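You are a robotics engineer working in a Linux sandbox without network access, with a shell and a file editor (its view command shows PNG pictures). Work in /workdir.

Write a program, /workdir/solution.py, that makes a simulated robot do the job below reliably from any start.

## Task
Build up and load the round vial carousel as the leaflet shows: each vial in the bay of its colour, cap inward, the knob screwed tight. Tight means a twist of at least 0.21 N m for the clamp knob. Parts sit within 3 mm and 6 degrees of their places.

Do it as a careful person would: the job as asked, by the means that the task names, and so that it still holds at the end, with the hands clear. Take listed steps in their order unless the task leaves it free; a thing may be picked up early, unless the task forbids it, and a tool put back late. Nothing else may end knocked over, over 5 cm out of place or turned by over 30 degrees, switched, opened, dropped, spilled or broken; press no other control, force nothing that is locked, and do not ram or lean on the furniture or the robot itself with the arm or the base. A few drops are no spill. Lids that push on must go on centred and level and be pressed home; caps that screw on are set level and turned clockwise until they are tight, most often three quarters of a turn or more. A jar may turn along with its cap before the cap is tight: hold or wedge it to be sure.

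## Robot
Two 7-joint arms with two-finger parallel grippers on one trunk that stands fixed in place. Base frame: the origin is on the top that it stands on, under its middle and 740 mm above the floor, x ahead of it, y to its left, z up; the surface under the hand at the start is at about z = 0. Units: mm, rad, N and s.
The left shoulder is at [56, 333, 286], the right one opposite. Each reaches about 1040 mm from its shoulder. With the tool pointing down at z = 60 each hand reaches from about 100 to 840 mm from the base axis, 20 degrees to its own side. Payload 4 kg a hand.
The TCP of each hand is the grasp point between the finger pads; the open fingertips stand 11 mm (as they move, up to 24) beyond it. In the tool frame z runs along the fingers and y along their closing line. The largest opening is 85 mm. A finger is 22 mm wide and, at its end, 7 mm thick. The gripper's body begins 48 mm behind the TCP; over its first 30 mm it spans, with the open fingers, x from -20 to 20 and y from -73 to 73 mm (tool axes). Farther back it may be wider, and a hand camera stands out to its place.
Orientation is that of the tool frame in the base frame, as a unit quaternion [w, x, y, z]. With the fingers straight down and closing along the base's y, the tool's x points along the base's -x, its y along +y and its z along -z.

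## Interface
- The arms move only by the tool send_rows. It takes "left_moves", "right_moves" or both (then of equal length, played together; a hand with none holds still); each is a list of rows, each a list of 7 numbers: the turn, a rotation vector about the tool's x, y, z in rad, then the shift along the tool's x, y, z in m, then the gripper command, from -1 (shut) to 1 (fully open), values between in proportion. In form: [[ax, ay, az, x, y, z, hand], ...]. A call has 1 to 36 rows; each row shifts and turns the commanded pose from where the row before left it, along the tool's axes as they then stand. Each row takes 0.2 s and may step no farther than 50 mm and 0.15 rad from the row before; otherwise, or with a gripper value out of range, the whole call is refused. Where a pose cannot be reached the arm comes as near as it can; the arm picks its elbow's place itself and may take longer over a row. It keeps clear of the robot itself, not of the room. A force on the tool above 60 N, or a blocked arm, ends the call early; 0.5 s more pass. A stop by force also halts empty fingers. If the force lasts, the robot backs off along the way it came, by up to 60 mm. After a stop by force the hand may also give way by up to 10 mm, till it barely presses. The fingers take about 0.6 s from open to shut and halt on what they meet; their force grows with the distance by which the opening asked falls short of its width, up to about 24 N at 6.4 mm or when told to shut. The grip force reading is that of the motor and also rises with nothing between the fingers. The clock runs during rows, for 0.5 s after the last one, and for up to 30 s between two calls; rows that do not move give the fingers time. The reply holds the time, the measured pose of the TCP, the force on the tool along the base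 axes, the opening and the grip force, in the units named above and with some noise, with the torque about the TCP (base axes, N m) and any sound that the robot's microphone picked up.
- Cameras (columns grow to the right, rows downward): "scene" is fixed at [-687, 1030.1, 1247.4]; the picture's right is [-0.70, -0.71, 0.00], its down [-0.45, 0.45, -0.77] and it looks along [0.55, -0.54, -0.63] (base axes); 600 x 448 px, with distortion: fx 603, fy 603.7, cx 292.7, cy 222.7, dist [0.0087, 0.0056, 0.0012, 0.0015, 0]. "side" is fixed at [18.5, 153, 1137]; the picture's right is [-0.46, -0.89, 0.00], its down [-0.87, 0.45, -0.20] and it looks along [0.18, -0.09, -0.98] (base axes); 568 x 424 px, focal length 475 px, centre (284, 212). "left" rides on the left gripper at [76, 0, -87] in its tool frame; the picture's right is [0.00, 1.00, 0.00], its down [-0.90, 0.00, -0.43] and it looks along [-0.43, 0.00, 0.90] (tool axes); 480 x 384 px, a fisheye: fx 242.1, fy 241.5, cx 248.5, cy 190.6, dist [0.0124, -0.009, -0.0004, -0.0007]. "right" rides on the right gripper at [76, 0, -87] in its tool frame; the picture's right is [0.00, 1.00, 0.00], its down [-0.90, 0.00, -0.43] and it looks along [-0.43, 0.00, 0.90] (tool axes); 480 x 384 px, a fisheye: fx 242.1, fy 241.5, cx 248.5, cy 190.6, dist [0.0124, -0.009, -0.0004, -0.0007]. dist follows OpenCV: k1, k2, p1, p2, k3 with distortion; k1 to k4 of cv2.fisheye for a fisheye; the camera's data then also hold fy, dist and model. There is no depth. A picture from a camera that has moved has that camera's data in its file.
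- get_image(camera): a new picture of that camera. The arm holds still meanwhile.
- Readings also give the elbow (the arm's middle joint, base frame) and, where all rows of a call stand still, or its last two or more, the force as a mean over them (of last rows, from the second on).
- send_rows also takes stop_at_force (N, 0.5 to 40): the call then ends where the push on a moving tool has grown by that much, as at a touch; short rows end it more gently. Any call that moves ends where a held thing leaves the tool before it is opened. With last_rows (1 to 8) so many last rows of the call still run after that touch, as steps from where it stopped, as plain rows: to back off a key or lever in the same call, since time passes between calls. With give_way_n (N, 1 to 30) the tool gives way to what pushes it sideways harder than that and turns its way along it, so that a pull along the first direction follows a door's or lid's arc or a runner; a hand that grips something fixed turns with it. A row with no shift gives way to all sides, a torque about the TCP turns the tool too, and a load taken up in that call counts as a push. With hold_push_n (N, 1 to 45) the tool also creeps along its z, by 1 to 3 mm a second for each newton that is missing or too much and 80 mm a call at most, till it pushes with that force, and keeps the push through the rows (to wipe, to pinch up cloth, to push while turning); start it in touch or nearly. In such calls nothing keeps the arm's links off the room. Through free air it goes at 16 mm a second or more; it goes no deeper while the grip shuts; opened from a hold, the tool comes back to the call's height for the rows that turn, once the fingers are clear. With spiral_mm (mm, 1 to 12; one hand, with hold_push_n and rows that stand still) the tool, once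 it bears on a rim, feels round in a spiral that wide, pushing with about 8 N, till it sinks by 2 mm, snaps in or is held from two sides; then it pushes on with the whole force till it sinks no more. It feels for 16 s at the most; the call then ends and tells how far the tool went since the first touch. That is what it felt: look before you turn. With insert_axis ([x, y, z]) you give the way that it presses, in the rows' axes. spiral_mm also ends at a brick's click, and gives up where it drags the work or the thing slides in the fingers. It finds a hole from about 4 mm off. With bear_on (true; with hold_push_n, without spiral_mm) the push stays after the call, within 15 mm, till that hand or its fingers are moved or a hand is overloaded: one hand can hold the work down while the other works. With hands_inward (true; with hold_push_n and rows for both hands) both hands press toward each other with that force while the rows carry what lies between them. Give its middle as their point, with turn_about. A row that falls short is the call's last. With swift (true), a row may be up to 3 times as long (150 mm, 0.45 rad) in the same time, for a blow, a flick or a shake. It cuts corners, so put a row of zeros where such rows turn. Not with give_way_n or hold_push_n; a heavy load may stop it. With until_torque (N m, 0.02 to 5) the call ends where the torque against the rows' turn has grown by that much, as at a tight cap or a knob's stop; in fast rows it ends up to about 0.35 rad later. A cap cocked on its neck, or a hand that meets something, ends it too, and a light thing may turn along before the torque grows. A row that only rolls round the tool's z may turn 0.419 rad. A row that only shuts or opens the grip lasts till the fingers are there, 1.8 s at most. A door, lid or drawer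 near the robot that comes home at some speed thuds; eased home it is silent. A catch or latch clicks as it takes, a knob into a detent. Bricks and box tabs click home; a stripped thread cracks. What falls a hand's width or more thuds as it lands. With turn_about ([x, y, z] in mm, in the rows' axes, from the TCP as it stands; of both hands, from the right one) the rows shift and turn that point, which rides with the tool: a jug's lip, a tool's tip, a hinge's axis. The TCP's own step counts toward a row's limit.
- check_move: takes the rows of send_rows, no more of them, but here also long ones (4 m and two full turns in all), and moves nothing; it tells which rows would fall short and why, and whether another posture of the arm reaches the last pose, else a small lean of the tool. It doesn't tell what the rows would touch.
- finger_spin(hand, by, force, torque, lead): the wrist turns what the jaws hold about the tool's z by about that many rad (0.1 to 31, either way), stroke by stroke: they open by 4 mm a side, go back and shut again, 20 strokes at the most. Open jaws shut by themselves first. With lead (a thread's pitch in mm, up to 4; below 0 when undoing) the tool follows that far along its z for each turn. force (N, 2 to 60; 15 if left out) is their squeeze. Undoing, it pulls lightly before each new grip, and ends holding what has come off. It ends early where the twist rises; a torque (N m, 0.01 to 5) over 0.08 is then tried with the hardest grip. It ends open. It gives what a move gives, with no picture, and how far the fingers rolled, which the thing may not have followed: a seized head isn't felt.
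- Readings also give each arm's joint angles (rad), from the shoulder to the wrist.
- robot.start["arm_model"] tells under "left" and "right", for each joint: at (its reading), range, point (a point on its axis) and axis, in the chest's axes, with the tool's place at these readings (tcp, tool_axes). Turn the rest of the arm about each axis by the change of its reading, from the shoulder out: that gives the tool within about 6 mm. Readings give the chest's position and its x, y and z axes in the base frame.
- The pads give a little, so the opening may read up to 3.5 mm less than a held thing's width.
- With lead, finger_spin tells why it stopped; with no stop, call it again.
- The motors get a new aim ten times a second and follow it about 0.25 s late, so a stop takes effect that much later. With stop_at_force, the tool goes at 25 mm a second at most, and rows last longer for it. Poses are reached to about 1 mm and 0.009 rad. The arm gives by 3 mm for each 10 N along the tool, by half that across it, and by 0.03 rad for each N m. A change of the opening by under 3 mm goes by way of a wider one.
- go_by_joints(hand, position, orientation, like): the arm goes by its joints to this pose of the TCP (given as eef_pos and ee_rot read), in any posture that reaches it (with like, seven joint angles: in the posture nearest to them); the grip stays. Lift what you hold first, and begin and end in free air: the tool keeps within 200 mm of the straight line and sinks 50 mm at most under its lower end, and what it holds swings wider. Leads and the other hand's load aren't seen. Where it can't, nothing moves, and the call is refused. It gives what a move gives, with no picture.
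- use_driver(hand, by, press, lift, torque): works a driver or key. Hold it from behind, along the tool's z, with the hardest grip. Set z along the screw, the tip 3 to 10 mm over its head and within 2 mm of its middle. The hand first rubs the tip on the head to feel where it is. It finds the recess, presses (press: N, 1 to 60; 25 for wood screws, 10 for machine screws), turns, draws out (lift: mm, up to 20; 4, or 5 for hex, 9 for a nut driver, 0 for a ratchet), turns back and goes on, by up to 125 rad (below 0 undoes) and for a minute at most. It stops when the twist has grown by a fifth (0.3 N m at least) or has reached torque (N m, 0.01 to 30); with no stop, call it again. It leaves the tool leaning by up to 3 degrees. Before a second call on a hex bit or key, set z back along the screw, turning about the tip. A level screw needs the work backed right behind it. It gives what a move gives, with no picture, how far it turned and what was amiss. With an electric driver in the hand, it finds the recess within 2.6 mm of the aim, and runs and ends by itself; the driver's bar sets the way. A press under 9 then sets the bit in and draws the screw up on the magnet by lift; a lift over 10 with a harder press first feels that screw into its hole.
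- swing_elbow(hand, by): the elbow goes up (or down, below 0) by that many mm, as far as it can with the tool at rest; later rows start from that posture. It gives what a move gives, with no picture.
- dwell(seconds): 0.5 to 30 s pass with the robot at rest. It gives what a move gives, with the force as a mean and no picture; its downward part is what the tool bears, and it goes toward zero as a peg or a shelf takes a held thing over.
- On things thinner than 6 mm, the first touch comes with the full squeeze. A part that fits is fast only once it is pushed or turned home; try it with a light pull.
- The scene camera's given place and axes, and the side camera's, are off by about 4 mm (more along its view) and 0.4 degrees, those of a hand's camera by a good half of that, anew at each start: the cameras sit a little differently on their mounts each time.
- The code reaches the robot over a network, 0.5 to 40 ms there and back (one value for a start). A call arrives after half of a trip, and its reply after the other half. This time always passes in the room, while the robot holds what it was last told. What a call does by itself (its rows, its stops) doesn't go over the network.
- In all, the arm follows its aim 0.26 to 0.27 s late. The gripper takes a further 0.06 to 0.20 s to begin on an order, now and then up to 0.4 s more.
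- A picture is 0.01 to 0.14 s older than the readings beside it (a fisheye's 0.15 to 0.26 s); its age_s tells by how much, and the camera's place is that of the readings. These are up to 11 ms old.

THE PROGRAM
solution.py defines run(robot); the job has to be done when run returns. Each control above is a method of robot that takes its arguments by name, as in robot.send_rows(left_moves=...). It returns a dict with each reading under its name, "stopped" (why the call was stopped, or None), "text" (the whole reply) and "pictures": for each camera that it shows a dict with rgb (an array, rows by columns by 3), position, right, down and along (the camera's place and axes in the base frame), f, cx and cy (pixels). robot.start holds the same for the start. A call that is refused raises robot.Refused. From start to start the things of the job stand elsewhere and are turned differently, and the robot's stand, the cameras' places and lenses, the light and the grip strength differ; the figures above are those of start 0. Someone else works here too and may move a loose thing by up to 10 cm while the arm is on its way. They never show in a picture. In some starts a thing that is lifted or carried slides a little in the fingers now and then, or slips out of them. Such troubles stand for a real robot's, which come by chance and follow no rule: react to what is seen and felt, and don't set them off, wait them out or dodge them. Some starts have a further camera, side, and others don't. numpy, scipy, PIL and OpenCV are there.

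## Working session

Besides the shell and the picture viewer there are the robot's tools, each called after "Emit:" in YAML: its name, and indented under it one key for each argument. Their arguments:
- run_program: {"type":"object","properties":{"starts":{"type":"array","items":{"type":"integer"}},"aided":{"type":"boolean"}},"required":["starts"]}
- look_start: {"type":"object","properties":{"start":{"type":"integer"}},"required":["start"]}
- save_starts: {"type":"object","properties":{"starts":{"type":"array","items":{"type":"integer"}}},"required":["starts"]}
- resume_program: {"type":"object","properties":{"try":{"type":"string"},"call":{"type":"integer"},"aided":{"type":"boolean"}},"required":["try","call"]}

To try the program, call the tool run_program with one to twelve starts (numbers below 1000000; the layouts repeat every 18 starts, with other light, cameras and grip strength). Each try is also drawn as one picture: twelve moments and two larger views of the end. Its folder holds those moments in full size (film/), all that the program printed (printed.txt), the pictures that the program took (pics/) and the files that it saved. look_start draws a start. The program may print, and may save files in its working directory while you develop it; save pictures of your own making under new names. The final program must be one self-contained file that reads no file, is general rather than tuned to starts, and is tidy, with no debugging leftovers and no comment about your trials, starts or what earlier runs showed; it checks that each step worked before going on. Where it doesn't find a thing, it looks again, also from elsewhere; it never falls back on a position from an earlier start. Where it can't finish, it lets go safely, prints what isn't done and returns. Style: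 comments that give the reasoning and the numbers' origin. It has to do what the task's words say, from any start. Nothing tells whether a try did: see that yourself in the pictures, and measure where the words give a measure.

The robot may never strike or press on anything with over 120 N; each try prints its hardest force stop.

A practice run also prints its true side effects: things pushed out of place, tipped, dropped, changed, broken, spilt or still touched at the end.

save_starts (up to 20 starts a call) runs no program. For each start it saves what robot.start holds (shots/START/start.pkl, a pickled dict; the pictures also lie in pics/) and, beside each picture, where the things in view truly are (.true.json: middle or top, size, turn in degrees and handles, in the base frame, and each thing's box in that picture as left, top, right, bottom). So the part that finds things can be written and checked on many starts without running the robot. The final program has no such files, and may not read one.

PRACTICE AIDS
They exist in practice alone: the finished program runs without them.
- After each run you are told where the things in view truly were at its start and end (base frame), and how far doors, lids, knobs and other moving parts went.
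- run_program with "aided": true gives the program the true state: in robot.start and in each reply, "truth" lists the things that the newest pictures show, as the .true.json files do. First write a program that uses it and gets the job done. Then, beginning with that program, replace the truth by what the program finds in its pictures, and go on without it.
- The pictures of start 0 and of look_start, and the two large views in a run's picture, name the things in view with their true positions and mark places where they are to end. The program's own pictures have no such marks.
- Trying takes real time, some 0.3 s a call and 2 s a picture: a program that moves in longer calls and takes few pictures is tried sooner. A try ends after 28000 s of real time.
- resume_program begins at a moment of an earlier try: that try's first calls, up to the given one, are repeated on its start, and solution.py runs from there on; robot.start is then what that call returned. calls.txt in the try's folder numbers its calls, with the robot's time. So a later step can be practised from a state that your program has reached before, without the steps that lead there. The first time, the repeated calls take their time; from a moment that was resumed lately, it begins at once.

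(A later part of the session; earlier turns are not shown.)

```bash
cd /workdir && cat prog/c_vision.py prog/d_kit.py
```

```text
# ---------------------------------------------------------------------------------------------
# Pictures, and fitting the edges of a known shape to them
# ---------------------------------------------------------------------------------------------

def sample(image, pixels):
    """The image's values at an array of (column, row), interpolated."""
    places = pixels.astype(np.float32).reshape(-1, pixels.shape[-2], 2)
    values = cv2.remap(image, places, None, cv2.INTER_LINEAR, borderMode=cv2.BORDER_REPLICATE)
    return values.reshape(pixels.shape[:-1] + image.shape[2:])


def edge_field(image, blur):
    """The strength and the direction of an image's edges, as two vectors. The first has twice
    their angle, so that it does not matter which side is the brighter; the second points to it."""
    logs = cv2.GaussianBlur(np.log(image + 20), (0, 0), blur)
    slope = np.gradient(logs, axis=1) + 1j * np.gradient(logs, axis=0)
    lie, rise = (slope ** 2).sum(-1), slope.sum(-1) / math.sqrt(3)
    strength = np.sqrt(np.abs(lie)) + 1e-6
    scale = strength + 0.06 / blur  # any clear edge counts about the same
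    lie, rise = lie / (strength * scale), rise / scale
    return np.dstack([lie.real, lie.imag, rise.real, rise.imag]).astype(np.float32)


class View:
    """One picture with its camera. `given` is where the robot says the camera is, `pose` is that
    corrected by the calibration, and `blocks` are the solids of the hand that carries it.

    A shade is (log red/green, log blue/green, log green). Taken relative to the bare table's, it
    is free of the camera's cast and of the light's strength.
    """

    def __init__(self, picture, mount=np.eye(4), table=np.zeros(3), blocks=()):
        self.given = np.eye(4)
        self.given[:3] = np.array([picture[k] for k in ("right", "down", "along", "position")]).T
        self.pose, self.table, self.blocks = self.given @ mount, table, list(blocks)
        self.focal = np.array([picture["f"], picture.get("fy", picture["f"])])
        self.middle = np.array([picture["cx"], picture["cy"]])
        self.fisheye = picture.get("model") == "fisheye"
        self.bend = picture.get("dist", (0, 0, 0, 0))
        self.image = cv2.GaussianBlur(np.asarray(picture["rgb"], np.float32), (0, 0), 0.6)
        logs = np.log(self.image + 8)  # the 8 keeps the grain in dark places small
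        tint = cv2.GaussianBlur(logs[..., ::2] - logs[..., 1:2], (0, 0), 0.6)
        self.shades = np.dstack([tint, logs[..., 1]])

    @property
    def eye(self):
        return self.pose[:3, 3]

    def project(self, points):
        local = (points - self.eye) @ self.pose[:3, :3]
        off = length(local[..., :2]) + 1e-9
        if self.fisheye:
            angle, terms = np.arctan2(off, local[..., 2]), self.bend[:4]
        else:  # the fixed cameras serve only for a first guess, so two terms are enough
            angle, terms = np.minimum(off / np.maximum(local[..., 2], 1), 2), self.bend[:2]
        radius = angle * np.polyval([*terms[::-1], 1], angle ** 2)
        return self.middle + self.focal * local[..., :2] * (radius / off)[..., None]

    def sees(self, points, solids=(), margin=1.0):
        """Which points lie in the picture (a fisheye's ends 1.08 rad off its axis), unhidden."""
        pixels = self.project(points)
        inside = ((pixels > 3) & (pixels < np.array(self.image.shape[1::-1]) - 4)).all(-1)
        if self.fisheye:
            inside &= length(pixels - self.middle) < 1.08 * self.focal[0]
        inside[inside] = ~hidden(self.blocks + list(solids), points[inside], self.eye, margin)
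        return inside

    def shade(self, points):
        return sample(self.shades, self.project(points)) - self.table

    def worth(self, points):
        """How much this view counts at points of a level face: more where its pixels are fine."""
        sight = self.eye - points
        density = self.focal[0] ** 2 * sight[..., 2] / length(sight) ** 3  # pixels a square mm
        return np.minimum(density, 1.0) ** 2

    def outline(self, rows):
        """Where edge points lie in the picture, and the direction to the right of their edges."""
        pixels = self.project(rows[:, :3])
        along = self.project(rows[:, :3] + 0.5 * rows[:, 3:6]) - pixels
        return pixels, along[:, ::-1] * (-1, 1) / (length(along)[:, None] + 1e-9)

    def edges(self, rows, reach):
        """The strongest edge within `reach` pixels across each point of an outline: where it
        is, the outline's normal in the picture, and whether there was one."""
        pixels, across = self.outline(rows)
        along = across[:, ::-1] * (1, -1)
        steps = np.arange(-reach - 0.75, reach + 0.76, 0.25)
        line = pixels[:, None] + across[:, None] * steps[:, None]
        profile = sum(sample(self.image, line + k * along[:, None]) for k in (-1, 0, 1)) / 3
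        rise = profile[:, 4:] - profile[:, :-4]
        slope = length(rise) * (rise.sum(-1) * rows[:, 13:] >= 0)
        top = slope.argmax(1)
        row, at = np.arange(len(top)), np.clip(top, 1, slope.shape[1] - 2)
        before, peak, after = (slope[row, at + k] for k in (-1, 0, 1))
        offset = steps[at + 2] + (before - after) / 8 / np.minimum(before - 2 * peak + after, -1e-6)
        # The grain makes slopes of up to 4 grey levels a pixel, and more in bright places.
        found = (top == at) & (peak > 4 + 0.02 * profile.mean((1, 2)))
        return pixels + across * offset[:, None], across, found


def edge(start, end, normal, other=None, smooth=False, spacing=3.0, dark=0):
    """Points along an edge, as rows of (point, tangent, the two faces' normals, smooth, dark).
    A smooth edge shows only as an outline; `dark` is 1 or -1 where the edge's left or right side
    is known to be the darker. Corners are left out, since they blur."""
    start, end = np.array(start, float), np.array(end, float)
    size = length(end - start)
    tangent, inset = (end - start) / size, min(1.2, size / 2)
    count = max(1, round((size - 2 * inset) / spacing))
    other = normal if other is None else other
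    return [np.r_[start + tangent * (inset + (size - 2 * inset) * (k + 0.5) / count),
                  tangent, normal, other, smooth, dark] for k in range(count)]


def marking(corners, z, spacing=3.0, dark=0):
    """The outline, anticlockwise, of a patch or a hole in a face that looks up."""
    return [row for a, b in zip(corners, corners[1:] + corners[:1])
            for row in edge((*a, z), (*b, z), (0, 0, 1), spacing=spacing, dark=dark)]


def prism(corners, low, high, smooth=False, spacing=3.0, ends=(0, 1)):
    """The edges of an upright prism whose corners are given anticlockwise."""
    rows, ring = [], np.array(corners, float)
    sides = np.roll(ring, -1, 0) - ring
    normals = np.c_[sides[:, 1], -sides[:, 0], np.zeros(len(ring))] / length(sides)[:, None]
    for k, (a, b) in enumerate(zip(ring, ring + sides)):
        for end in ends:
            z = (low, high)[end]
            rows += edge((*a, z), (*b, z), normals[k], (0, 0, 2 * end - 1), spacing=spacing)
        rows += edge((*a, low), (*a, high), normals[k], normals[k - 1], smooth, spacing)
    return rows


def rectangle(x, y):
    return [(x[0], y[0]), (x[1], y[0]), (x[1], y[1]), (x[0], y[1])]


def circle(radius, count=24):
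    return [(radius * math.cos(a), radius * math.sin(a)) for a in np.arange(count) * 2 * PI / count]


def rounded_square(half, radius):
    return [((half - radius) * sx + radius * math.cos(a), (half - radius) * sy + radius * math.sin(a))
            for k, (sx, sy) in enumerate(((1, 1), (-1, 1), (-1, -1), (1, -1)))
            for a in (k + np.array([0, 0.5, 1])) * PI / 2]


def placed(pose, rows):
    """Rows of edge points, moved by a pose."""
    rows = np.array(rows)
    directions = [rows[:, k:k + 3] @ pose[:3, :3].T for k in (3, 6, 9)]
    return np.c_[carry(pose, rows[:, :3]), np.hstack(directions), rows[:, 12:]]


def facing(rows, eye):
    """Which edge points can be seen from the eye, as far as their own faces go."""
    sight = eye - rows[:, :3]
    one, two = ((rows[:, k:k + 3] * sight).sum(1) > 0 for k in (6, 9))
    end_on = np.abs((rows[:, 3:6] * sight).sum(1)) > 0.96 * length(sight)
    return np.where(rows[:, 12] > 0, one != two, one | two) & ~end_on


def visible(rows, pose, view, solids=()):
    """Those of a shape's edge points that the view shows when the shape has this pose."""
    there = placed(pose, rows)
    return rows[facing(there, view.eye) & view.sees(there[:, :3], solids)]


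def match(rows, pose, view, reach):
    """The points of a shape that have an edge of the picture nearby, with that edge."""
    if not len(rows):
        return np.zeros((0, 3)), np.zeros((0, 2)), np.zeros((0, 2))
    pixels, across, found = view.edges(placed(pose, rows), reach)
    return rows[found, :3], pixels[found], across[found]


def misfit(matched, pose, view):
    points, pixels, across = matched
    return ((view.project(carry(pose, points)) - pixels) * across).sum(1)


def search(rows, pose, views, span, step, yaws=(0.0,), solids=(), axes=np.eye(4)):
    """The pose, within `span` of the given one along the x and y of `axes` and turned by one of
    `yaws` about their z, whose edges lie best on the views' edges; and how well, from 0 to 1."""
    ticks = np.arange(-round(span / step), round(span / step) + 1) * step
    offsets = np.array([(x, y, 0) for x in ticks for y in ticks]) @ axes[:3, :3].T
    turned = [about(pose[:3, 3], twist(np.r_[0, 0, 0, yaw * axes[:3, 2]])) @ pose for yaw in yaws]
    totals, counts = np.zeros((len(yaws), len(offsets))), np.full((len(yaws), 1), 5.0)
    for view in views:
        pixel = length(pose[:3, 3] - view.eye) / view.focal[0]
        edges = edge_field(view.image, max(0.7, 0.6 * step / pixel))
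        for k, guess in enumerate(turned):
            there = placed(guess, rows)
            there = there[facing(there, view.eye) & view.sees(there[:, :3], solids)]
            there = there[::len(there) // 250 + 1]
            if len(there):
                across, dark = view.outline(there)[1], there[:, 13:]
                angle = 2 * np.arctan2(across[:, 1], across[:, 0])
                wanted = np.c_[np.c_[np.cos(angle), np.sin(angle)] * (dark == 0), across * dark]
                values = sample(edges, view.project(there[:, :3] + offsets[:, None]))
                totals[k] += (values * wanted).sum((1, 2))
                counts[k] += len(there)
    k, best = np.unravel_index((totals / counts).argmax(), totals.shape)
    return shift(*offsets[best]) @ turned[k], (totals / counts)[k, best]


ON_TABLE = (3.0, 3.0, 0, 0, 0, 0.1)  # a thing at rest can only shift sideways and turn


def refine(rows, pose, views, solids=(), slack=ON_TABLE, axes=np.eye(4), reach=2.0):
    """Fit a pose that is right to about `reach` pixels. `slack` tells how far it may plausibly be
    off in each shift and turn, along `axes` and about the middle of the shape.
    Gives the pose, the share of visible points that lie on an edge, and their number."""
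    slack = np.array(slack, float)
    free = slack > 0
    frame = shift(*carry(pose, rows[:, :3]).mean(0) - axes[:3, 3]) @ axes
    rest = inverse(frame) @ pose
    shown = [visible(rows, pose, view, solids) for view in views]

    def posed(change):
        vector = np.zeros(6)
        vector[free] = change * slack[free]
        return frame @ twist(vector) @ rest

    def misfits(change):
        guess = posed(change)
        return np.concatenate([misfit(m, guess, v) for m, v in zip(matches, views)] + [0.3 * change])

    change = np.zeros(free.sum())
    for near in (*np.arange(reach, 1.5, -1.0), 1.25, 1.25):
        matches = [match(r, posed(change), view, near) for r, view in zip(shown, views)]
        change = least_squares(misfits, change, loss="cauchy", f_scale=max(0.4, near / 4), xtol=1e-4).x
    count = sum(len(r) for r in shown)
    on_edge = (np.abs(misfits(change)[:-len(change)]) < 0.8).sum()
    return posed(change), on_edge / max(count, 1), count


# ---------------------------------------------------------------------------------------------
# The kit
# ---------------------------------------------------------------------------------------------

# The kit's four colours as (log red/green, log blue/green), in the bays' anticlockwise order,
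# and the blue of the table. The cameras' casts move them by up to 0.13.
COLOURS = {"purple": (0.47, 0.62), "teal": (-0.82, 0.0), "pink": (0.58, 0.21), "orange": (0.67, -0.82)}
TABLE_BLUE = np.array([-0.06, 0.065])

# The disc's frame has its origin on the table under the post and its x along the purple bay.
DISC_TOP, POCKET_FLOOR, DISC_RADIUS = 31.1, 21.1, 145.0
DENT_AT = 106.7  # four finger dents, 50 x 26, lie between the bays
BAYS = {name: turn("z", k * PI / 2) for k, name in enumerate(COLOURS)}


def disc_edges():
    """The strips of colour, which are flat and so look alike from all sides; and all edges.
    Many of these run only 3 mm apart, and are told apart by which side is the bright disc."""
    strips = marking(rectangle((63, 121), (16, 28)), DISC_TOP, 4, dark=1)
    strips += marking(rectangle((63, 121), (-28, -16)), DISC_TOP, 4, dark=1)
    pockets = marking(rectangle((59, 121), (-12.9, 12.9)), DISC_TOP, 5, dark=1)
    pockets += marking(rectangle((123.6, 136.3), (-26.3, 26.3)), DISC_TOP, 5, dark=1)
    end = [(12, -13), (21.2, -9.2), (25, 0), (21.2, 9.2), (12, 13)]
    dent = placed(turn("z", PI / 4) @ shift(DENT_AT),
                  marking(end + [(-x, -y) for x, y in end], DISC_TOP, 4))
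    strips = np.vstack([placed(bay, strips) for bay in BAYS.values()])
    others = [placed(bay, rows) for bay in BAYS.values() for rows in (pockets, dent)]
    return strips, np.vstack([strips, *others, marking(circle(DISC_RADIUS, 160), DISC_TOP, dark=-1)])


DISC_STRIPS, DISC_EDGES = disc_edges()
DISC_SOLID = cylinder(DISC_RADIUS, (0, DISC_TOP))
DISC_SLOTS = np.vstack([placed(bay @ shift(99, t), marking(rectangle((-36.3, 36.3), (-1.8, 1.8)), DISC_TOP))
                        for bay in BAYS.values() for t in (33, -33)])
POST_SOLID = box((-8, 8), (-8, 8), (DISC_TOP, 79.5))
CRADLE_HEIGHT = 12.0  # of a vial's underside in the cradle

# Near its own base an arm can't point straight down, so the hand may lean about the line on
# which its fingers close. That leaves the pads flat on the part.
PITCHES = (0, 0.2, -0.2, 0.4, -0.4, 0.6, -0.6, 0.8, -0.8)


@dataclass(eq=False)
class Grip:
    pose: np.ndarray       # the tool's, in the part's frame
    width: float           # what the fingers close on
    gap: float             # how much wider they open round it
    cost: float = 0.0
    shallow: bool = False  # whether the pads get only a few mm of the part

    @property
    def opening(self):
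        return self.width + self.gap


@dataclass(eq=False)
class Kind:
    """A kind of thing. Its frame has its origin in the middle of its foot."""
    name: str
    edges: np.ndarray
    solids: list
    ways: int             # how many times it looks the same in a turn about the upright
    patch: list           # points of a face that looks up, all at one height
    shade: tuple          # that face's shade
    leeway: tuple         # how far the shade may be off; at twice as much it is something else
    count: int = 1        # how many there are
    base: float = 0.0     # the height of its foot as it is laid out
    holds: list = field(default_factory=list)  # where it can be pinched; the first is the usual place
    gap: float = 14.0     # how much wider the fingers open round that
    axle: str = ""        # the axis about which it is round

    @property
    def middle(self):
        return self.solids[0][0][:3, 3]

    @property
    def core(self):
        """Points inside it, at which every camera sees its shade however it lies."""
        return np.array(self.patch) * (1, 1, 0) + self.middle

    @cached_property
    def likes(self):
        """The turns that leave it looking the same."""
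        count = 4 if self.axle == "x" else self.ways
        return about(self.middle, turn(self.axle or "z", np.arange(count) * 2 * PI / count))

    @cached_property
    def flips(self):
        """The half turns about its three axes, which leave its outline nearly the same."""
        return [about(self.middle, turn(axis, PI)) for axis in "xyz"]

    def likeness(self, shades, upright=True):
        """How well shades match, from 0 to 1. A side may be much darker than the top, and takes
        on some of the colour round it."""
        leeway = np.add(self.leeway, 0 if upright else (0.035, 0.035, self.leeway[2]))
        return np.clip(2 - np.abs((shades - self.shade) / leeway).max(-1), 0, 1)

    @cached_property
    def plain_grips(self):
        """The grips with which it can be put into its seat, pitch by pitch. They pinch it from
        above with the last 18 mm of the pads, whose lowest corner is always at the same height."""
        (place, width), yaws = self.holds[0], max(self.ways, 2)
        return [Grip(place @ shift(z=9 * math.cos(pitch) + 11 * abs(math.sin(pitch)) - 9)
                     @ pointing(yaw, pitch) @ shift(z=9 - fingertip(width)), width, self.gap)
                for pitch in PITCHES for yaw in np.arange(yaws) * 2 * PI / yaws]

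    @cached_property
    def odd_grips(self):
        """Grips from all round, for a part that lies awkwardly. The fingertips reach 9 mm past
        the place of the hold or, where what the part lies on is in the way, only 4 mm or 1 mm."""
        grips = [Grip(place @ pointing(yaw, step * PI / 12) @ shift(z=past - fingertip(width)), width, 7.0,
                      0.5 + (9 - past) / 4 + 0.3 * (step % 6 > 0), past < 9)
                 for (place, width), yaw, step, past in product(self.holds, (0, PI), range(24), (9, 4, 1))]

        def free(grip):
            balls = hand_balls(grip.opening)
            return (distance_to(self.solids, carry(grip.pose, balls[:, :3])) > balls[:, 3]).all()

        return list(filter(free, grips))


def across(axis, width, *places):
    """Holds that pinch a part along one of its axes, as (a frame whose y that is, width)."""
    frame = {"x": turn("z", PI / 2), "y": np.eye(4), "z": turn("x", PI / 2)}[axis]
    return [(shift(*place) @ frame, width) for place in places]


def points(xs, ys, z):
    return [(x, y, z) for x in xs for y in ys]


def fin():
    """A plate of 72 x 34 x 3 whose top corner at -x is cut off. Only its short edges tell its
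    place along its length, so those count four times. Being bright metal, it may have any light."""
    profile = [(-36, 0), (36, 0), (36, 34), (-20, 34), (-36, 20)]
    edges = placed(turn("x", PI / 2), prism(profile, -1.5, 1.5, spacing=2.5))
    edges = np.vstack([edges] + [edges[np.abs(edges[:, 4]) > 0.9]] * 3)
    return Kind("fin", edges, [box((-36, 36), (-1.5, 1.5), (0, 34))], 1,
                points(range(-16, 33, 4), [0], 34), (0.14, -0.1, 0.1), (0.1, 0.1, 1.0),
                count=8, holds=across("y", 3, (2, 0, 22), (22, 0, 22), (2, 0, 12), (-22, 0, 12), (22, 0, 12))
                + across("x", 72, (0, 0, 11)) + across("z", 34, (-6, 0, 17), (22, 0, 17)))


def end_stop():
    """A grey block of 52 x 12 x 33; its rounded edges make it look 0.3 mm smaller all round
    and 1.6 mm lower. The short edges of its top count three times."""
    edges = np.array(prism(rectangle((-25.7, 25.7), (-5.7, 5.7)), 0, 31.4, spacing=2.5))
    edges = np.vstack([edges] + [edges[(np.abs(edges[:, 4]) > 0.9) & (edges[:, 2] > 30)]] * 2)
    return Kind("end stop", edges, [box((-26, 26), (-6, 6), (0, 33))], 2,
                points(range(-20, 21, 4), (-2, 2), 31.4), (0.11, -0.065, 0.2), (0.035, 0.035, 0.4),
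                count=4, holds=across("y", 12, *points((0, 15, -15), [0], 22), (0, 0, 11))
                + across("x", 52, (0, 0, 22), (0, 0, 11)) + across("z", 33, *points((0, 15, -15), [0], 16.5)))


def vial(colour):
    """It lies along x, cap first, 60 long and 30 thick. Clear glass has no reliable edges; the
    label's band of colour and its white band have, and so has the cap."""
    edges, lying = [], shift(z=15) @ turn("y", PI / 2)
    for radius, rings in ((15.0, (-23.0, -7.5, 7.5)), (10.4, (26.5, 29.7))):
        ring = circle(radius, 36)
        edges += [row for row in prism(ring, rings[0], rings[-1], smooth=True) if row[12]]
        for x, (a, b) in product(rings, zip(ring, ring[1:] + ring[:1])):
            edges += edge((*a, x), (*b, x), (a[0] + b[0], a[1] + b[1], 0))
    tint = COLOURS[colour] - TABLE_BLUE
    leeway = np.maximum(0.2, 0.35 * np.abs(tint))  # strong colours pale in dim light
    return Kind(f"{colour} vial", placed(lying, edges), [cylinder(15, (-30, 30), lying)], 1,
                points((-4, 0, 4), (-8, -4, 0, 4, 8), 28), (*tint, 0), (*leeway, 1.5),
                base=CRADLE_HEIGHT, gap=8, axle="x",
                holds=across("y", 30, (-7, 0, 18.5), (-19, 0, 15), (2, 0, 15)) + across("x", 60, (0, 0, 15)))


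def collar():
    edges = prism(rounded_square(18, 3.5), 0, 19.7, smooth=True)
    edges += marking(rectangle((-8.5, 8.5), (-8.5, 8.5)), 19.7)
    return Kind("collar", np.array(edges), [box((-18, 18), (-18, 18), (0, 20), 3)], 4,
                [(*p, 19.7) for p in rounded_square(13, 1) + circle(13, 4)],
                (0.155, -0.1, 0.1), (0.05, 0.05, 0.6),
                holds=across("y", 36, (0, 0, 13), (0, 0, 7)) + across("x", 36, (0, 0, 13), (0, 0, 7))
                + across("z", 20, *points((8, -8), (8, -8), 10)))


def spider():
    """A black hub, 30 square and 14 high, on four thin metal arms."""
    arm = [row for row in marking(rectangle((24, 71.5), (-7, 7)), 2, 4) if row[0] > 24.1]
    hub = prism(rounded_square(15, 4), 2, 14, smooth=True, ends=(1,))
    solids = [box((-15, 15), (-15, 15), (0, 14), 4), box((-71.5, 71.5), (-7, 7), (0, 2)),
              box((-7, 7), (-71.5, 71.5), (0, 2))]
    return Kind("spider", np.vstack([hub] + [placed(bay, arm) for bay in BAYS.values()]), solids, 4,
                [(*p, 2) for r in (35, 45, 55, 65) for p in circle(r, 4)],
                (0.155, -0.105, 0.1), (0.05, 0.05, 0.6),
                holds=across("y", 30, (0, 0, 13.5)) + across("x", 30, (0, 0, 13.5))
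                + across("y", 14, (55, 0, 1), (-55, 0, 1)) + across("x", 14, (0, 55, 1), (0, -55, 1)))


def knob():
    """Black and round; it may be taken from any side, of which eight are tried."""
    return Kind("knob", np.array(prism(circle(15.5), 0, 21, smooth=True)), [cylinder(15.8, (0, 22))], 8,
                [(*p, 21) for r in (4, 9) for p in circle(r, 8)],
                (0.125, -0.09, -0.8), (0.06, 0.06, 0.45), axle="z",
                holds=across("y", 31.5, (0, 0, 17), (0, 0, 11)) + across("x", 31.5, (0, 0, 11))
                + across("z", 22, (0, 0, 11)))


def rack():
    """A dark block of 86 x 274 x 14, with eight slots 34 mm apart across its length."""
    edges = prism(rectangle((-43, 43), (-137, 137)), 0, 14, spacing=5, ends=(1,))
    return Kind("rack", np.array(edges), [box((-43, 43), (-137, 137), (0, 14))], 2,
                points((-36, -18, 0, 18, 36), range(-102, 103, 34), 14),
                (0.08, -0.05, -0.65), (0.05, 0.05, 0.35))


def leaflet():
    """A board, 421 wide and 320 long, that leans back by 0.6 rad on a stand."""
    edges = edge((0, -210, 2), (0, 210, 2), (0, 0, 1), spacing=8)
    for y in (-210.5, 210.5):
        edges += edge((0, y, 2), (90, y, 133), (0, 0, 1), spacing=4)
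    solids = [box((-3, 130), (-214, 214), (0, 325), frame=turn("y", 0.6)), box((0, 205), (-214, 214), (0, 8))]
    return Kind("leaflet", np.array(edges), solids, 1, points((8, 16), range(-205, 206, 10), 2),
                (0.13, -0.18, 0.4), (0.06, 0.06, 0.5))


FIN, STOP, COLLAR, SPIDER, KNOB = fin(), end_stop(), collar(), spider(), knob()
VIALS = {colour: vial(colour) for colour in COLOURS}
PARTS = [FIN, STOP, *VIALS.values(), COLLAR, SPIDER, KNOB]
RACK, LEAFLET = rack(), leaflet()
RACK_SLOTS = [shift(0, 34 * (k - 3.5), 5) for k in range(8)]
RACK_LINES = np.vstack([placed(slot, marking(rectangle((-36.3, 36.3), (-1.8, 1.8)), 9)) for slot in RACK_SLOTS])
CRADLE_SOLID = box((-29, 11), (-27, 27), (-CRADLE_HEIGHT, 7))  # the cradle's part under a vial


@dataclass(eq=False)
class Seat:
    """A part's place in the disc's frame. `rim` is the height of its foot where it would rest if
    it missed the way in, and at `above` it is clear of everything round that place."""
    kind: Kind
    pose: np.ndarray
    rim: float
    above: float
    name: str


def leaflet_steps():
    """The seats, step by step as the leaflet has them; within a step the order is free."""
    def fins(*colours):
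        return [Seat(FIN, BAYS[c] @ shift(99, t, POCKET_FLOOR), DISC_TOP, 66, f"fin at the {c} bay")
                for c in colours for t in (33, -33)]

    stops = [Seat(STOP, bay @ flat(130, 0, PI / 2, POCKET_FLOOR), DISC_TOP, 66, f"end stop at the {c} bay")
             for c, bay in BAYS.items()]
    # A vial rests on the two edges of its pocket, 7.4 mm deep in it.
    vials = [Seat(VIALS[c], bay @ flat(90, 0, PI, 23.7), DISC_TOP, 66, f"{c} vial") for c, bay in BAYS.items()]
    # The square post ends 63 mm high and its threaded stud 79 mm high.
    return [fins("purple", "orange"), fins("teal", "pink"), stops, vials,
            [Seat(COLLAR, shift(z=DISC_TOP), 64, 92, "collar")],
            [Seat(SPIDER, shift(z=50.6), 64, 92, "spider")],
            [Seat(KNOB, shift(z=64.6), 79, 92, "knob")]]


@dataclass(eq=False)
class Thing:
    kind: Kind
    pose: np.ndarray
    seat: Seat = None
    fallen: bool = False

    def solids(self):
        return moved(self.pose, self.kind.solids)

    @property
    def middle(self):
        return carry(self.pose, self.kind.middle[None])[0]

    @property
    def lowest(self):
        return carry(self.pose, self.kind.edges[:, :3])[:, 2].min()

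    def sits_at(self, pose):
        """Whether it is there, as far as pictures can tell: within 2.5 mm and 10 degrees."""
        angles = [length(untwist(inverse(pose) @ self.pose @ like)[3:]) for like in self.kind.likes]
        if self.kind.axle:
            axle = "xyz".index(self.kind.axle)
            angles = [length(pose[:3, axle] - self.pose[:3, axle])]
        return length(self.middle - Thing(self.kind, pose).middle) < 2.5 and min(angles) < 0.18
```

```bash
cd /workdir && cat prog/e_arm.py prog/f_table.py
```

```text
# ---------------------------------------------------------------------------------------------
# Moving an arm
# ---------------------------------------------------------------------------------------------

class Arm:
    """One arm. `readings` is shared by both arms and always holds the newest reply."""

    def __init__(self, robot, side, readings):
        self.robot, self.side, self.readings = robot, side, readings
        self.aim = self.tool       # the commanded pose, which the rows count from
        self.opening = 85.0        # the commanded opening
        self.mount = np.eye(4)     # how the camera truly sits, from where it is said to sit
        self.table = np.zeros(3)   # the table's shade in its pictures
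        self.load = None           # the part in the fingers
        self.grip = None           # how they hold it
        self.held = np.eye(4)      # its pose in the tool frame

    def reading(self, name):
        return self.readings[f"{self.side}_{name}"]

    @property
    def tool(self):
        w, x, y, z = self.reading("ee_rot")
        pose = shift(*self.reading("eef_pos"))
        pose[:3, :3] = Rotation.from_quat([x, y, z, w]).as_matrix()
        return pose

    @property
    def joints(self):
        return np.array(self.reading("joint angles"), float)

    @property
    def width(self):
        return float(np.clip(self.reading("width"), 0, 85))

    @property
    def holding(self):
        """The pads give, so the opening reads up to 3.5 mm under the part's width."""
        return max(self.grip.width - 4, 0.8) < self.width < self.grip.width + 2.5

    def call(self, name, **arguments):
        try:
            reply = getattr(self.robot, name)(**arguments)
        except self.robot.Refused as refusal:
            raise Trouble(f"{name} was refused: {refusal}") from refusal
        self.readings.update(reply)
        if self.load and self.holding:
            self.load.pose = self.tool @ self.held
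        return reply

    def rows_to(self, start, goal, pace, angle=0.12):
        """Rows along the straight line, each of at most `pace` mm and `angle` rad."""
        change = untwist(inverse(start) @ goal)
        count = max(1, math.ceil(length(change[:3]) / pace), math.ceil(length(change[3:]) / angle))
        roll = Rotation.from_rotvec(-change[3:] / count)
        step, rows = change[:3] / count / 1000, []
        for _ in range(count):
            rows.append([*(change[3:] / count).tolist(), *step.tolist(), self.opening / 42.5 - 1])
            step = roll.apply(step)
        return rows

    def still(self, count):
        return [[0.0] * 6 + [self.opening / 42.5 - 1] for _ in range(count)]

    def send(self, rows, **options):
        """Play rows, 36 to a call. Gives why they were stopped, or None."""
        for first in range(0, len(rows), 36):
            moves = {f"{self.side}_moves": rows[first:first + 36]}
            stopped = self.call("send_rows", **moves, **options)["stopped"]
            if stopped:
                self.aim = self.tool
                return stopped
        return None

    def slide(self, *goals, pace=25.0, **options):
        """Move in straight lines through the goals. Gives why it was stopped, or None."""
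        rows = []
        for goal in goals:
            rows += self.rows_to(self.aim, goal, pace)
            self.aim = goal
        return self.send(rows, **options)

    def press(self, force, goal=None, **options):
        """Push straight down with a force, and meanwhile creep to a goal, whatever its height.
        The push needs two rows to build up, and the force is averaged over the last three."""
        goal = self.aim if goal is None else shift(z=self.aim[2, 3] - goal[2, 3]) @ goal
        rows = self.still(2) + self.rows_to(self.aim, goal, 0.4, 0.02) + self.still(3)
        self.aim = goal
        self.send(rows, hold_push_n=force, insert_axis=(-self.tool[2, :3]).tolist(), **options)
        self.aim = self.tool if options else shift(z=self.tool[2, 3] - self.aim[2, 3]) @ self.aim

    def set_opening(self, opening):
        """The second row lets the fingers arrive even when the gripper is slow to begin."""
        self.opening = float(np.clip(opening, 0, 85))
        self.send(self.still(3))

    def reaches(self, *goals):
        """Whether the robot, which also keeps clear of itself, can slide through the goals."""
        rows = [row for a, b in zip((self.aim, *goals), goals) for row in self.rows_to(a, b, 30)]
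        return "fall short" not in self.call("check_move", **{f"{self.side}_moves": rows})["text"]

    def look(self):
        """A picture from the hand. It is up to 0.26 s old, and a move's last 2 mm take about as
        long as the rest that ends it, so the arm rests some more."""
        self.call("dwell", seconds=0.6)
        picture = self.call("get_image", camera=self.side)["pictures"][self.side]
        return View(picture, self.mount, self.table, moved(self.tool, hand_solids(self.width)))

    @property
    def parked(self):
        """Drawn in and turned 60 degrees outwards, the arm leaves the table to the other."""
        return drawn_in(self.side, MIRROR[self.side] * PI / 3, self.joints[6])

    @property
    def is_parked(self):
        return length(self.tool[:3, 3] - forward(self.side, self.parked)[2][:3, 3]) < 15

    def solids(self, joints):
        """This arm in a posture, with what it holds, as an obstacle for the other one."""
        balls, tool = hand_balls(self.width), forward(self.side, joints)[2]
        places = np.r_[carry(tool, balls[:, :3]), arm_balls(self.side, joints)]
        radii = np.r_[balls[:, 3] + 3, np.full(len(places) - len(balls), ARM_RADIUS)]
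        load = moved(tool @ self.held, self.load.kind.solids) if self.load else []
        return column_of(self.side) + load + [ball(*both) for both in zip(places, radii)]

    def clearance(self, postures, solids, width, extra=np.zeros((0, 4)), spare=0.0):
        """The least distance from the solids in each posture. `extra` are more balls in the tool
        frame, and `spare` is added to the size of the fingers and of those."""
        postures = np.atleast_2d(postures)
        balls = np.r_[hand_balls(width), extra]
        radii = balls[:, 3] + np.where(balls[:, 3] < 10, spare, spare / 3)
        places = carry(forward(self.side, postures)[2], balls[:, :3])
        hand = distance_to(solids + column_of(self.side), places) - radii
        links = distance_to(solids, arm_balls(self.side, postures)) - ARM_RADIUS
        return np.minimum(hand.min(-1), links.min(-1))

    def straightened(self, start, goal):
        """Postures from start to goal that turn the hand as the straight way in the joints' space
        does, but keep the TCP within 25 mm of its own straight line; none if there are no such."""
        path = forward(self.side, np.linspace(start, goal, 9))[2][:, :3, 3]
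        count = math.ceil(math.sqrt(length(path - np.linspace(path[0], path[-1], 9)).max() / 25 + 1e-9))
        plain = np.linspace(start, goal, count + 1)
        tools = forward(self.side, plain)[2]
        tools[:, :3, 3] = np.linspace(path[0], path[-1], count + 1)
        way = [start, *(posture(self.side, tool) for tool in tools[1:-1]), goal]
        return way if all(q is not None and np.abs(q - near).max() < 1.2 for q, near in zip(way, plain)) else []

    def route(self, goal, solids):
        """Postures that lead clear of the solids to the goal posture; none if it is shut off.

        The arm goes straight in its joints' space. If that is blocked it takes the shortest way
        over a few stops: higher up or farther back at either end, or with the arm drawn in.
        A load is carried in straight lines where that can be done, not in wide arcs, so that it
        stays over the open table.
        """
        start = self.joints
        extra = np.zeros((0, 4))
        if self.load:
            outline = carry(self.held, self.load.kind.edges[::7, :3])
            extra = np.c_[outline, np.ones(len(outline))]

        def room(postures):
            return self.clearance(postures, solids, self.width, extra, spare=15.0)

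        # The arm may start or end nearer to something than the spare; it then gets no nearer.
        least = min(0.0, room(np.array([start, goal])).min() - 2.0)

        def free(way):
            steps = [np.linspace(a, b, 2 + int(np.abs(b - a).max() / 0.05)) for a, b in zip(way, way[1:])]
            return bool(steps) and room(np.vstack(steps)).min() >= least

        def leg(a, b):
            """What it costs to get from one posture to another besides the distance, and the way."""
            way = self.straightened(a, b) if self.load else [a, b]
            if free(way):
                return 0.3, way
            return (3.0, [a, b]) if len(way) != 2 and free([a, b]) else (np.inf, [])

        cost, way = leg(start, goal)
        if cost < 1:
            return way[1:]
        stops = [start, goal]
        for joints in (start, goal):
            _, wrist, tool = forward(self.side, joints)
            out = wrist - shoulder_of(self.side)
            stops += [posture(self.side, shift(z=rise) @ tool @ shift(z=-back))
                      for rise, back in ((35, 0), (70, 0), (130, 0), (0, 80), (0, 160))]
            stops += [drawn_in(self.side, math.atan2(out[1], out[0]), joints[6], bend) for bend in (1.7, 2.2)]
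        stops = [joints for joints in stops if joints is not None]
        costs, ways = np.full((len(stops), len(stops)), np.inf), {}
        for i, j in combinations(range(len(stops)), 2):
            cost, way = leg(stops[i], stops[j])
            costs[i, j] = costs[j, i] = cost + length(stops[i] - stops[j])
            ways[i, j], ways[j, i] = way, way[::-1]
        order = [0] + cheapest_way(costs)
        return [joints for pair in zip(order, order[1:]) for joints in ways[pair][1:]]

    def swing(self, goal):
        """Go straight in the joints' space. The robot keeps to a corridor round the tool's straight
        line, so a wide swing is made in halves, each of which it takes as planned. So is one that
        it refuses; a short one that it refuses is made by rows."""
        tools = forward(self.side, np.linspace(self.joints, goal, 9))[2]
        path, halfway = tools[:, :3, 3], (self.joints + goal) / 2
        x, y, z, w = Rotation.from_matrix(tools[-1, :3, :3]).as_quat().tolist()
        reply = None
        if (length(path - np.linspace(path[0], path[-1], 9)).max() < 120
                and path[:, 2].min() > min(path[0, 2], path[-1, 2]) - 30):
            with attempt():
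                reply = self.call("go_by_joints", hand=self.side, position=path[-1].tolist(),
                                  orientation=[w, x, y, z], like=goal.tolist())
                self.aim = tools[-1]
        if not reply and np.abs(goal - halfway).max() > 0.25:
            self.swing(halfway)
            self.swing(goal)
            return
        stopped = reply["stopped"] if reply else self.slide(*tools[2::2], pace=15)
        if stopped or length(self.tool[:3, 3] - path[-1]) > 10:
            self.aim = self.tool
            raise Trouble(f"the {self.side} arm did not arrive: {stopped}")


# ---------------------------------------------------------------------------------------------
# What stands on the table
# ---------------------------------------------------------------------------------------------

class Plan:
    """A level grid over part of the table, for looking at pictures from straight above."""

    def __init__(self, x, y, step):
        self.corner, self.step = np.array([x[0], y[0]], float), step
        self.xy = np.stack(np.meshgrid(np.arange(*x, step), np.arange(*y, step), indexing="ij"), -1)

    def at(self, z):
        return np.dstack([self.xy, np.full(self.xy.shape[:2], z)])

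    def place(self, index):
        return self.corner + self.step * np.array(np.unravel_index(index, self.xy.shape[:2]))


def guess_disc(views):
    """The disc's rough pose from its four patches of colour, or None.

    Each bay is 60 mm square, 91 mm from the middle and about 80 % colour. The vials and the
    leaflet's drawings have the same colours but are much smaller.
    """
    plan = Plan((0, 750), (-700, 900), 3.0)
    top, patches = plan.at(DISC_TOP), []
    tints = np.array([view.shade(top)[..., :2] * view.sees(top)[..., None] for view in views])
    for tint in COLOURS.values():  # the nearest two colours are 0.42 apart
        match = np.clip((0.32 - length(tints - tint).min(0)) / 0.12, 0, 1)
        patches.append(cv2.blur(match.astype(np.float32), (19, 19)))
    best, pose = 1.0, None  # more than one whole bay has to be seen
    for yaw in np.arange(0, 2 * PI, PI / 45):
        offsets = [91 / plan.step * (turn("z", yaw) @ bay)[:2, 0] for bay in BAYS.values()]
        score = sum(cv2.warpAffine(patch, np.float32([[1, 0, -y], [0, 1, -x]]), patch.shape[::-1])
                    for patch, (x, y) in zip(patches, offsets))
        if score.max() > best:
            best, pose = score.max(), flat(*plan.place(score.argmax()), yaw)
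    return pose


def calibrate(views, disc):
    """How a hand's camera truly sits, and where that arm then finds the disc.

    A wrong mount shifts the disc differently in each view as the hand turns, so views from
    several sides tell the two apart. The mount is known to about 2.5 mm and 0.005 rad.
    """
    found = []
    for view in views:
        pose, _ = search(DISC_EDGES, disc, [view], 14, 1.5, np.arange(-3, 4) * 0.012)
        pose, share, count = refine(DISC_STRIPS, pose, [view], slack=(3, 3, 3, 0, 0, 0.1))
        if share > 0.6 and count > 60:
            found.append((view, visible(DISC_STRIPS, pose, view), pose))
    if len(found) < 2:
        raise Trouble("the disc is in too few pictures")
    matches = [match(rows, pose, view, 1.25) for view, rows, pose in found]
    scale = np.array([2.5, 2.5, 2.5, 0.005, 0.005, 0.005, 3.0, 3.0, 0.02])

    def unpack(change):
        values = change * scale
        return twist(values[:6]), shift(*values[6:8]) @ disc @ turn("z", values[8])

    def misfits(change):
        mount, pose = unpack(change)
        for view in views:
            view.pose = view.given @ mount
        return np.concatenate([misfit(m, pose, view) for m, (view, _, _) in zip(matches, found)]
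                              + [0.8 * change[:6], 0.1 * change[6:]])

    change = least_squares(misfits, np.zeros(9), loss="soft_l1", f_scale=0.3).x
    misfits(change)
    matches = [match(rows, unpack(change)[1], view, 1.25) for view, rows, _ in found]
    change = least_squares(misfits, change, loss="cauchy", f_scale=0.4).x
    misfits(change)
    return unpack(change)


def table_shade(views, middle):
    """The bare table's shade in one camera's pictures, taken on a ring wider than the disc.
    A cast can make grey things, such as the arms, as blue as the table is in white light. But the
    table is always the bluer of the two, by 0.27, and at least a tenth of the ring shows it."""
    ring = carry(middle, np.array([(*p, 0) for r in (165, 190, 230) for p in circle(r, 90)]))
    solids = moved(middle, [DISC_SOLID])
    shades = np.vstack([sample(v.shades, v.project(ring))[v.sees(ring, solids)] for v in views])
    shades = shades[length(shades[:, :2] - TABLE_BLUE) < 0.2]
    if not len(shades):
        return np.r_[TABLE_BLUE, 4.8]
    blue = shades[:, 1] - shades[:, 0]
    return np.median(shades[blue > np.percentile(blue, 90) - 0.08], 0)


def bare(views, places):
    """At which places some view shows the table itself, be it in shadow."""
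    found = np.zeros(places.shape[:-1], bool)
    for view in views:
        shade = view.shade(places)
        found |= view.sees(places) & (length(shade[..., :2]) < 0.05) & (np.abs(shade[..., 2] + 0.15) < 0.55)
    return found


def propose(kind, views, plan, count, solids):
    """The most likely poses, outside the solids, of a thing that stands as it is laid out.

    All views are laid over the plan at the height of its top face. Edges that truly lie at that
    height fall on the same place from every view, and all others smear. The face's outline and
    its shade are then tried at every place and turn.
    """
    level = kind.patch[0][2]
    top = plan.at(kind.base + level)
    layers, total = 0.0, 0.003  # this much worth is a view from about 700 mm
    for view in views:
        seen = cv2.erode(view.sees(top[::4, ::4], margin=3).astype(np.float32), None)
        worth = (view.worth(top) * cv2.resize(seen, top.shape[1::-1]))[..., None]
        edges = edge_field(sample(view.image, view.project(top)), 0.6)[..., :2]
        layers, total = layers + worth * np.dstack([edges, view.shade(top)]), total + worth
    layers = layers / total
    layers = np.dstack([layers[..., :2], kind.likeness(layers[..., 2:])]).astype(np.float32)

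    outline = kind.edges[(np.abs(kind.edges[:, 2] - level) < 2.5) & (np.abs(kind.edges[:, 5]) < 0.6)]
    reach = length(outline[:, :2]).max()
    half, sector = int(reach / plan.step) + 2, 2 * PI / kind.ways
    yaws = np.linspace(0, sector, math.ceil(sector * reach / 1.5 / plan.step), endpoint=False)
    best, best_yaw = np.zeros(top.shape[:2], np.float32), np.zeros(top.shape[:2])
    for yaw in yaws:
        rows, patch = placed(turn("z", yaw), outline), carry(turn("z", yaw), np.array(kind.patch, float))
        angle = 2 * np.arctan2(rows[:, 4], -rows[:, 3])
        terms = ((rows, np.cos(angle)), (rows, np.sin(angle)), (patch, 0.6))
        score = 0.0
        for k, (places, weights) in enumerate(terms):
            kernel = np.zeros((2 * half + 1, 2 * half + 1), np.float32)
            np.add.at(kernel, tuple(np.round(places[:, :2].T / plan.step).astype(int) + half), weights)
            score = score + cv2.filter2D(layers[..., k], -1, kernel / len(places), borderType=0)
        best_yaw[score > best] = yaw
        best = np.maximum(best, score)
    poses = []
    while len(poses) < count and best.max() > 0.4:
        peak = best.argmax()
        pose = flat(*plan.place(peak), best_yaw.flat[peak], kind.base)
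        best[length(plan.xy - plan.place(peak)) < 22] = 0
        if not solids or distance_to(solids, pose[:3, 3] + (0, 0, 5)) > 0:
            poses.append(pose)
    return poses


def locate(kind, pose, views, span, swing, solids=(), slack=ON_TABLE, axes=np.eye(4)):
    """Fit a thing that is within `span` mm and `swing` rad of the pose. Gives its pose, and a
    rating: about 0.6 for the thing itself, and under 0.35 for anything else."""
    upright = pose[2, 2] > 0.95
    marks = np.array(kind.patch, float) if upright else kind.core

    def worths():
        places = carry(pose, marks)
        return np.array([view.worth(places) * view.sees(places, solids) for view in views]) + 1e-9

    worth = worths().mean(1)
    views = [views[k] for k in np.argsort(-worth)[:4] if worth[k] > 0.02 * worth.max()]
    step = max(1.0, span / 8)
    steps = round(swing * length(kind.edges[:, :2]).max() / step / 1.5)
    yaws = np.linspace(-swing, swing, 2 * steps + 1) if steps else [0.0]
    pose, strength = search(kind.edges, pose, views, span, step, yaws, solids, axes)
    pose, share, _ = refine(kind.edges, pose, views, solids, slack, axes)
    shades = [view.shade(carry(pose, marks)) for view in views]
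    shade = np.average(shades, (0, 1), worths()[..., None] * np.ones(3))
    return pose, (strength + share) / 2 * kind.likeness(shade, upright)


SURE = 0.38  # the least rating that counts as found


def find(kind, views, plan, solids):
    """The poses of the things of a kind that stand as they are laid out, outside the solids."""
    fits = [locate(kind, pose @ turn("z", flip), views, 2 * plan.step + 2, 0.2 / plan.step, solids)
            for pose in propose(kind, views, plan, kind.count + 3, solids)
            for flip in ((0, PI) if kind.ways == 1 else (0,))]
    poses = []
    for pose, rating in sorted(fits, key=lambda fit: -fit[1]):
        if rating > SURE and all(apart(pose, other) > 15 for other in poses):
            poses.append(pose)
    return poses[:kind.count]


def furniture(views):
    """The table top and what stands round it, placed by the table's far and left edges: a wall
    runs along the far one, and lockers 330 mm deep stand 100 mm from the left one."""
    plan = Plan((-100, 1100), (-700, 1200), 5.0)
    top = cv2.morphologyEx(bare(views, plan.at(0)).astype(np.uint8), cv2.MORPH_OPEN, np.ones((3, 3)))
    far = plan.xy[top.sum(1) > 15, 0, 0].max(initial=0)
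    left = plan.xy[0, top.sum(0) > 15, 1].max(initial=0)
    every = (-3000, 3000)
    return (far, left), [box(every, every, (-100, 0)), box((far + 3, 3000), every, (0, 3000)),
                         box((far - 325, 3000), (left + 85, 3000), (0, 3000))]
```

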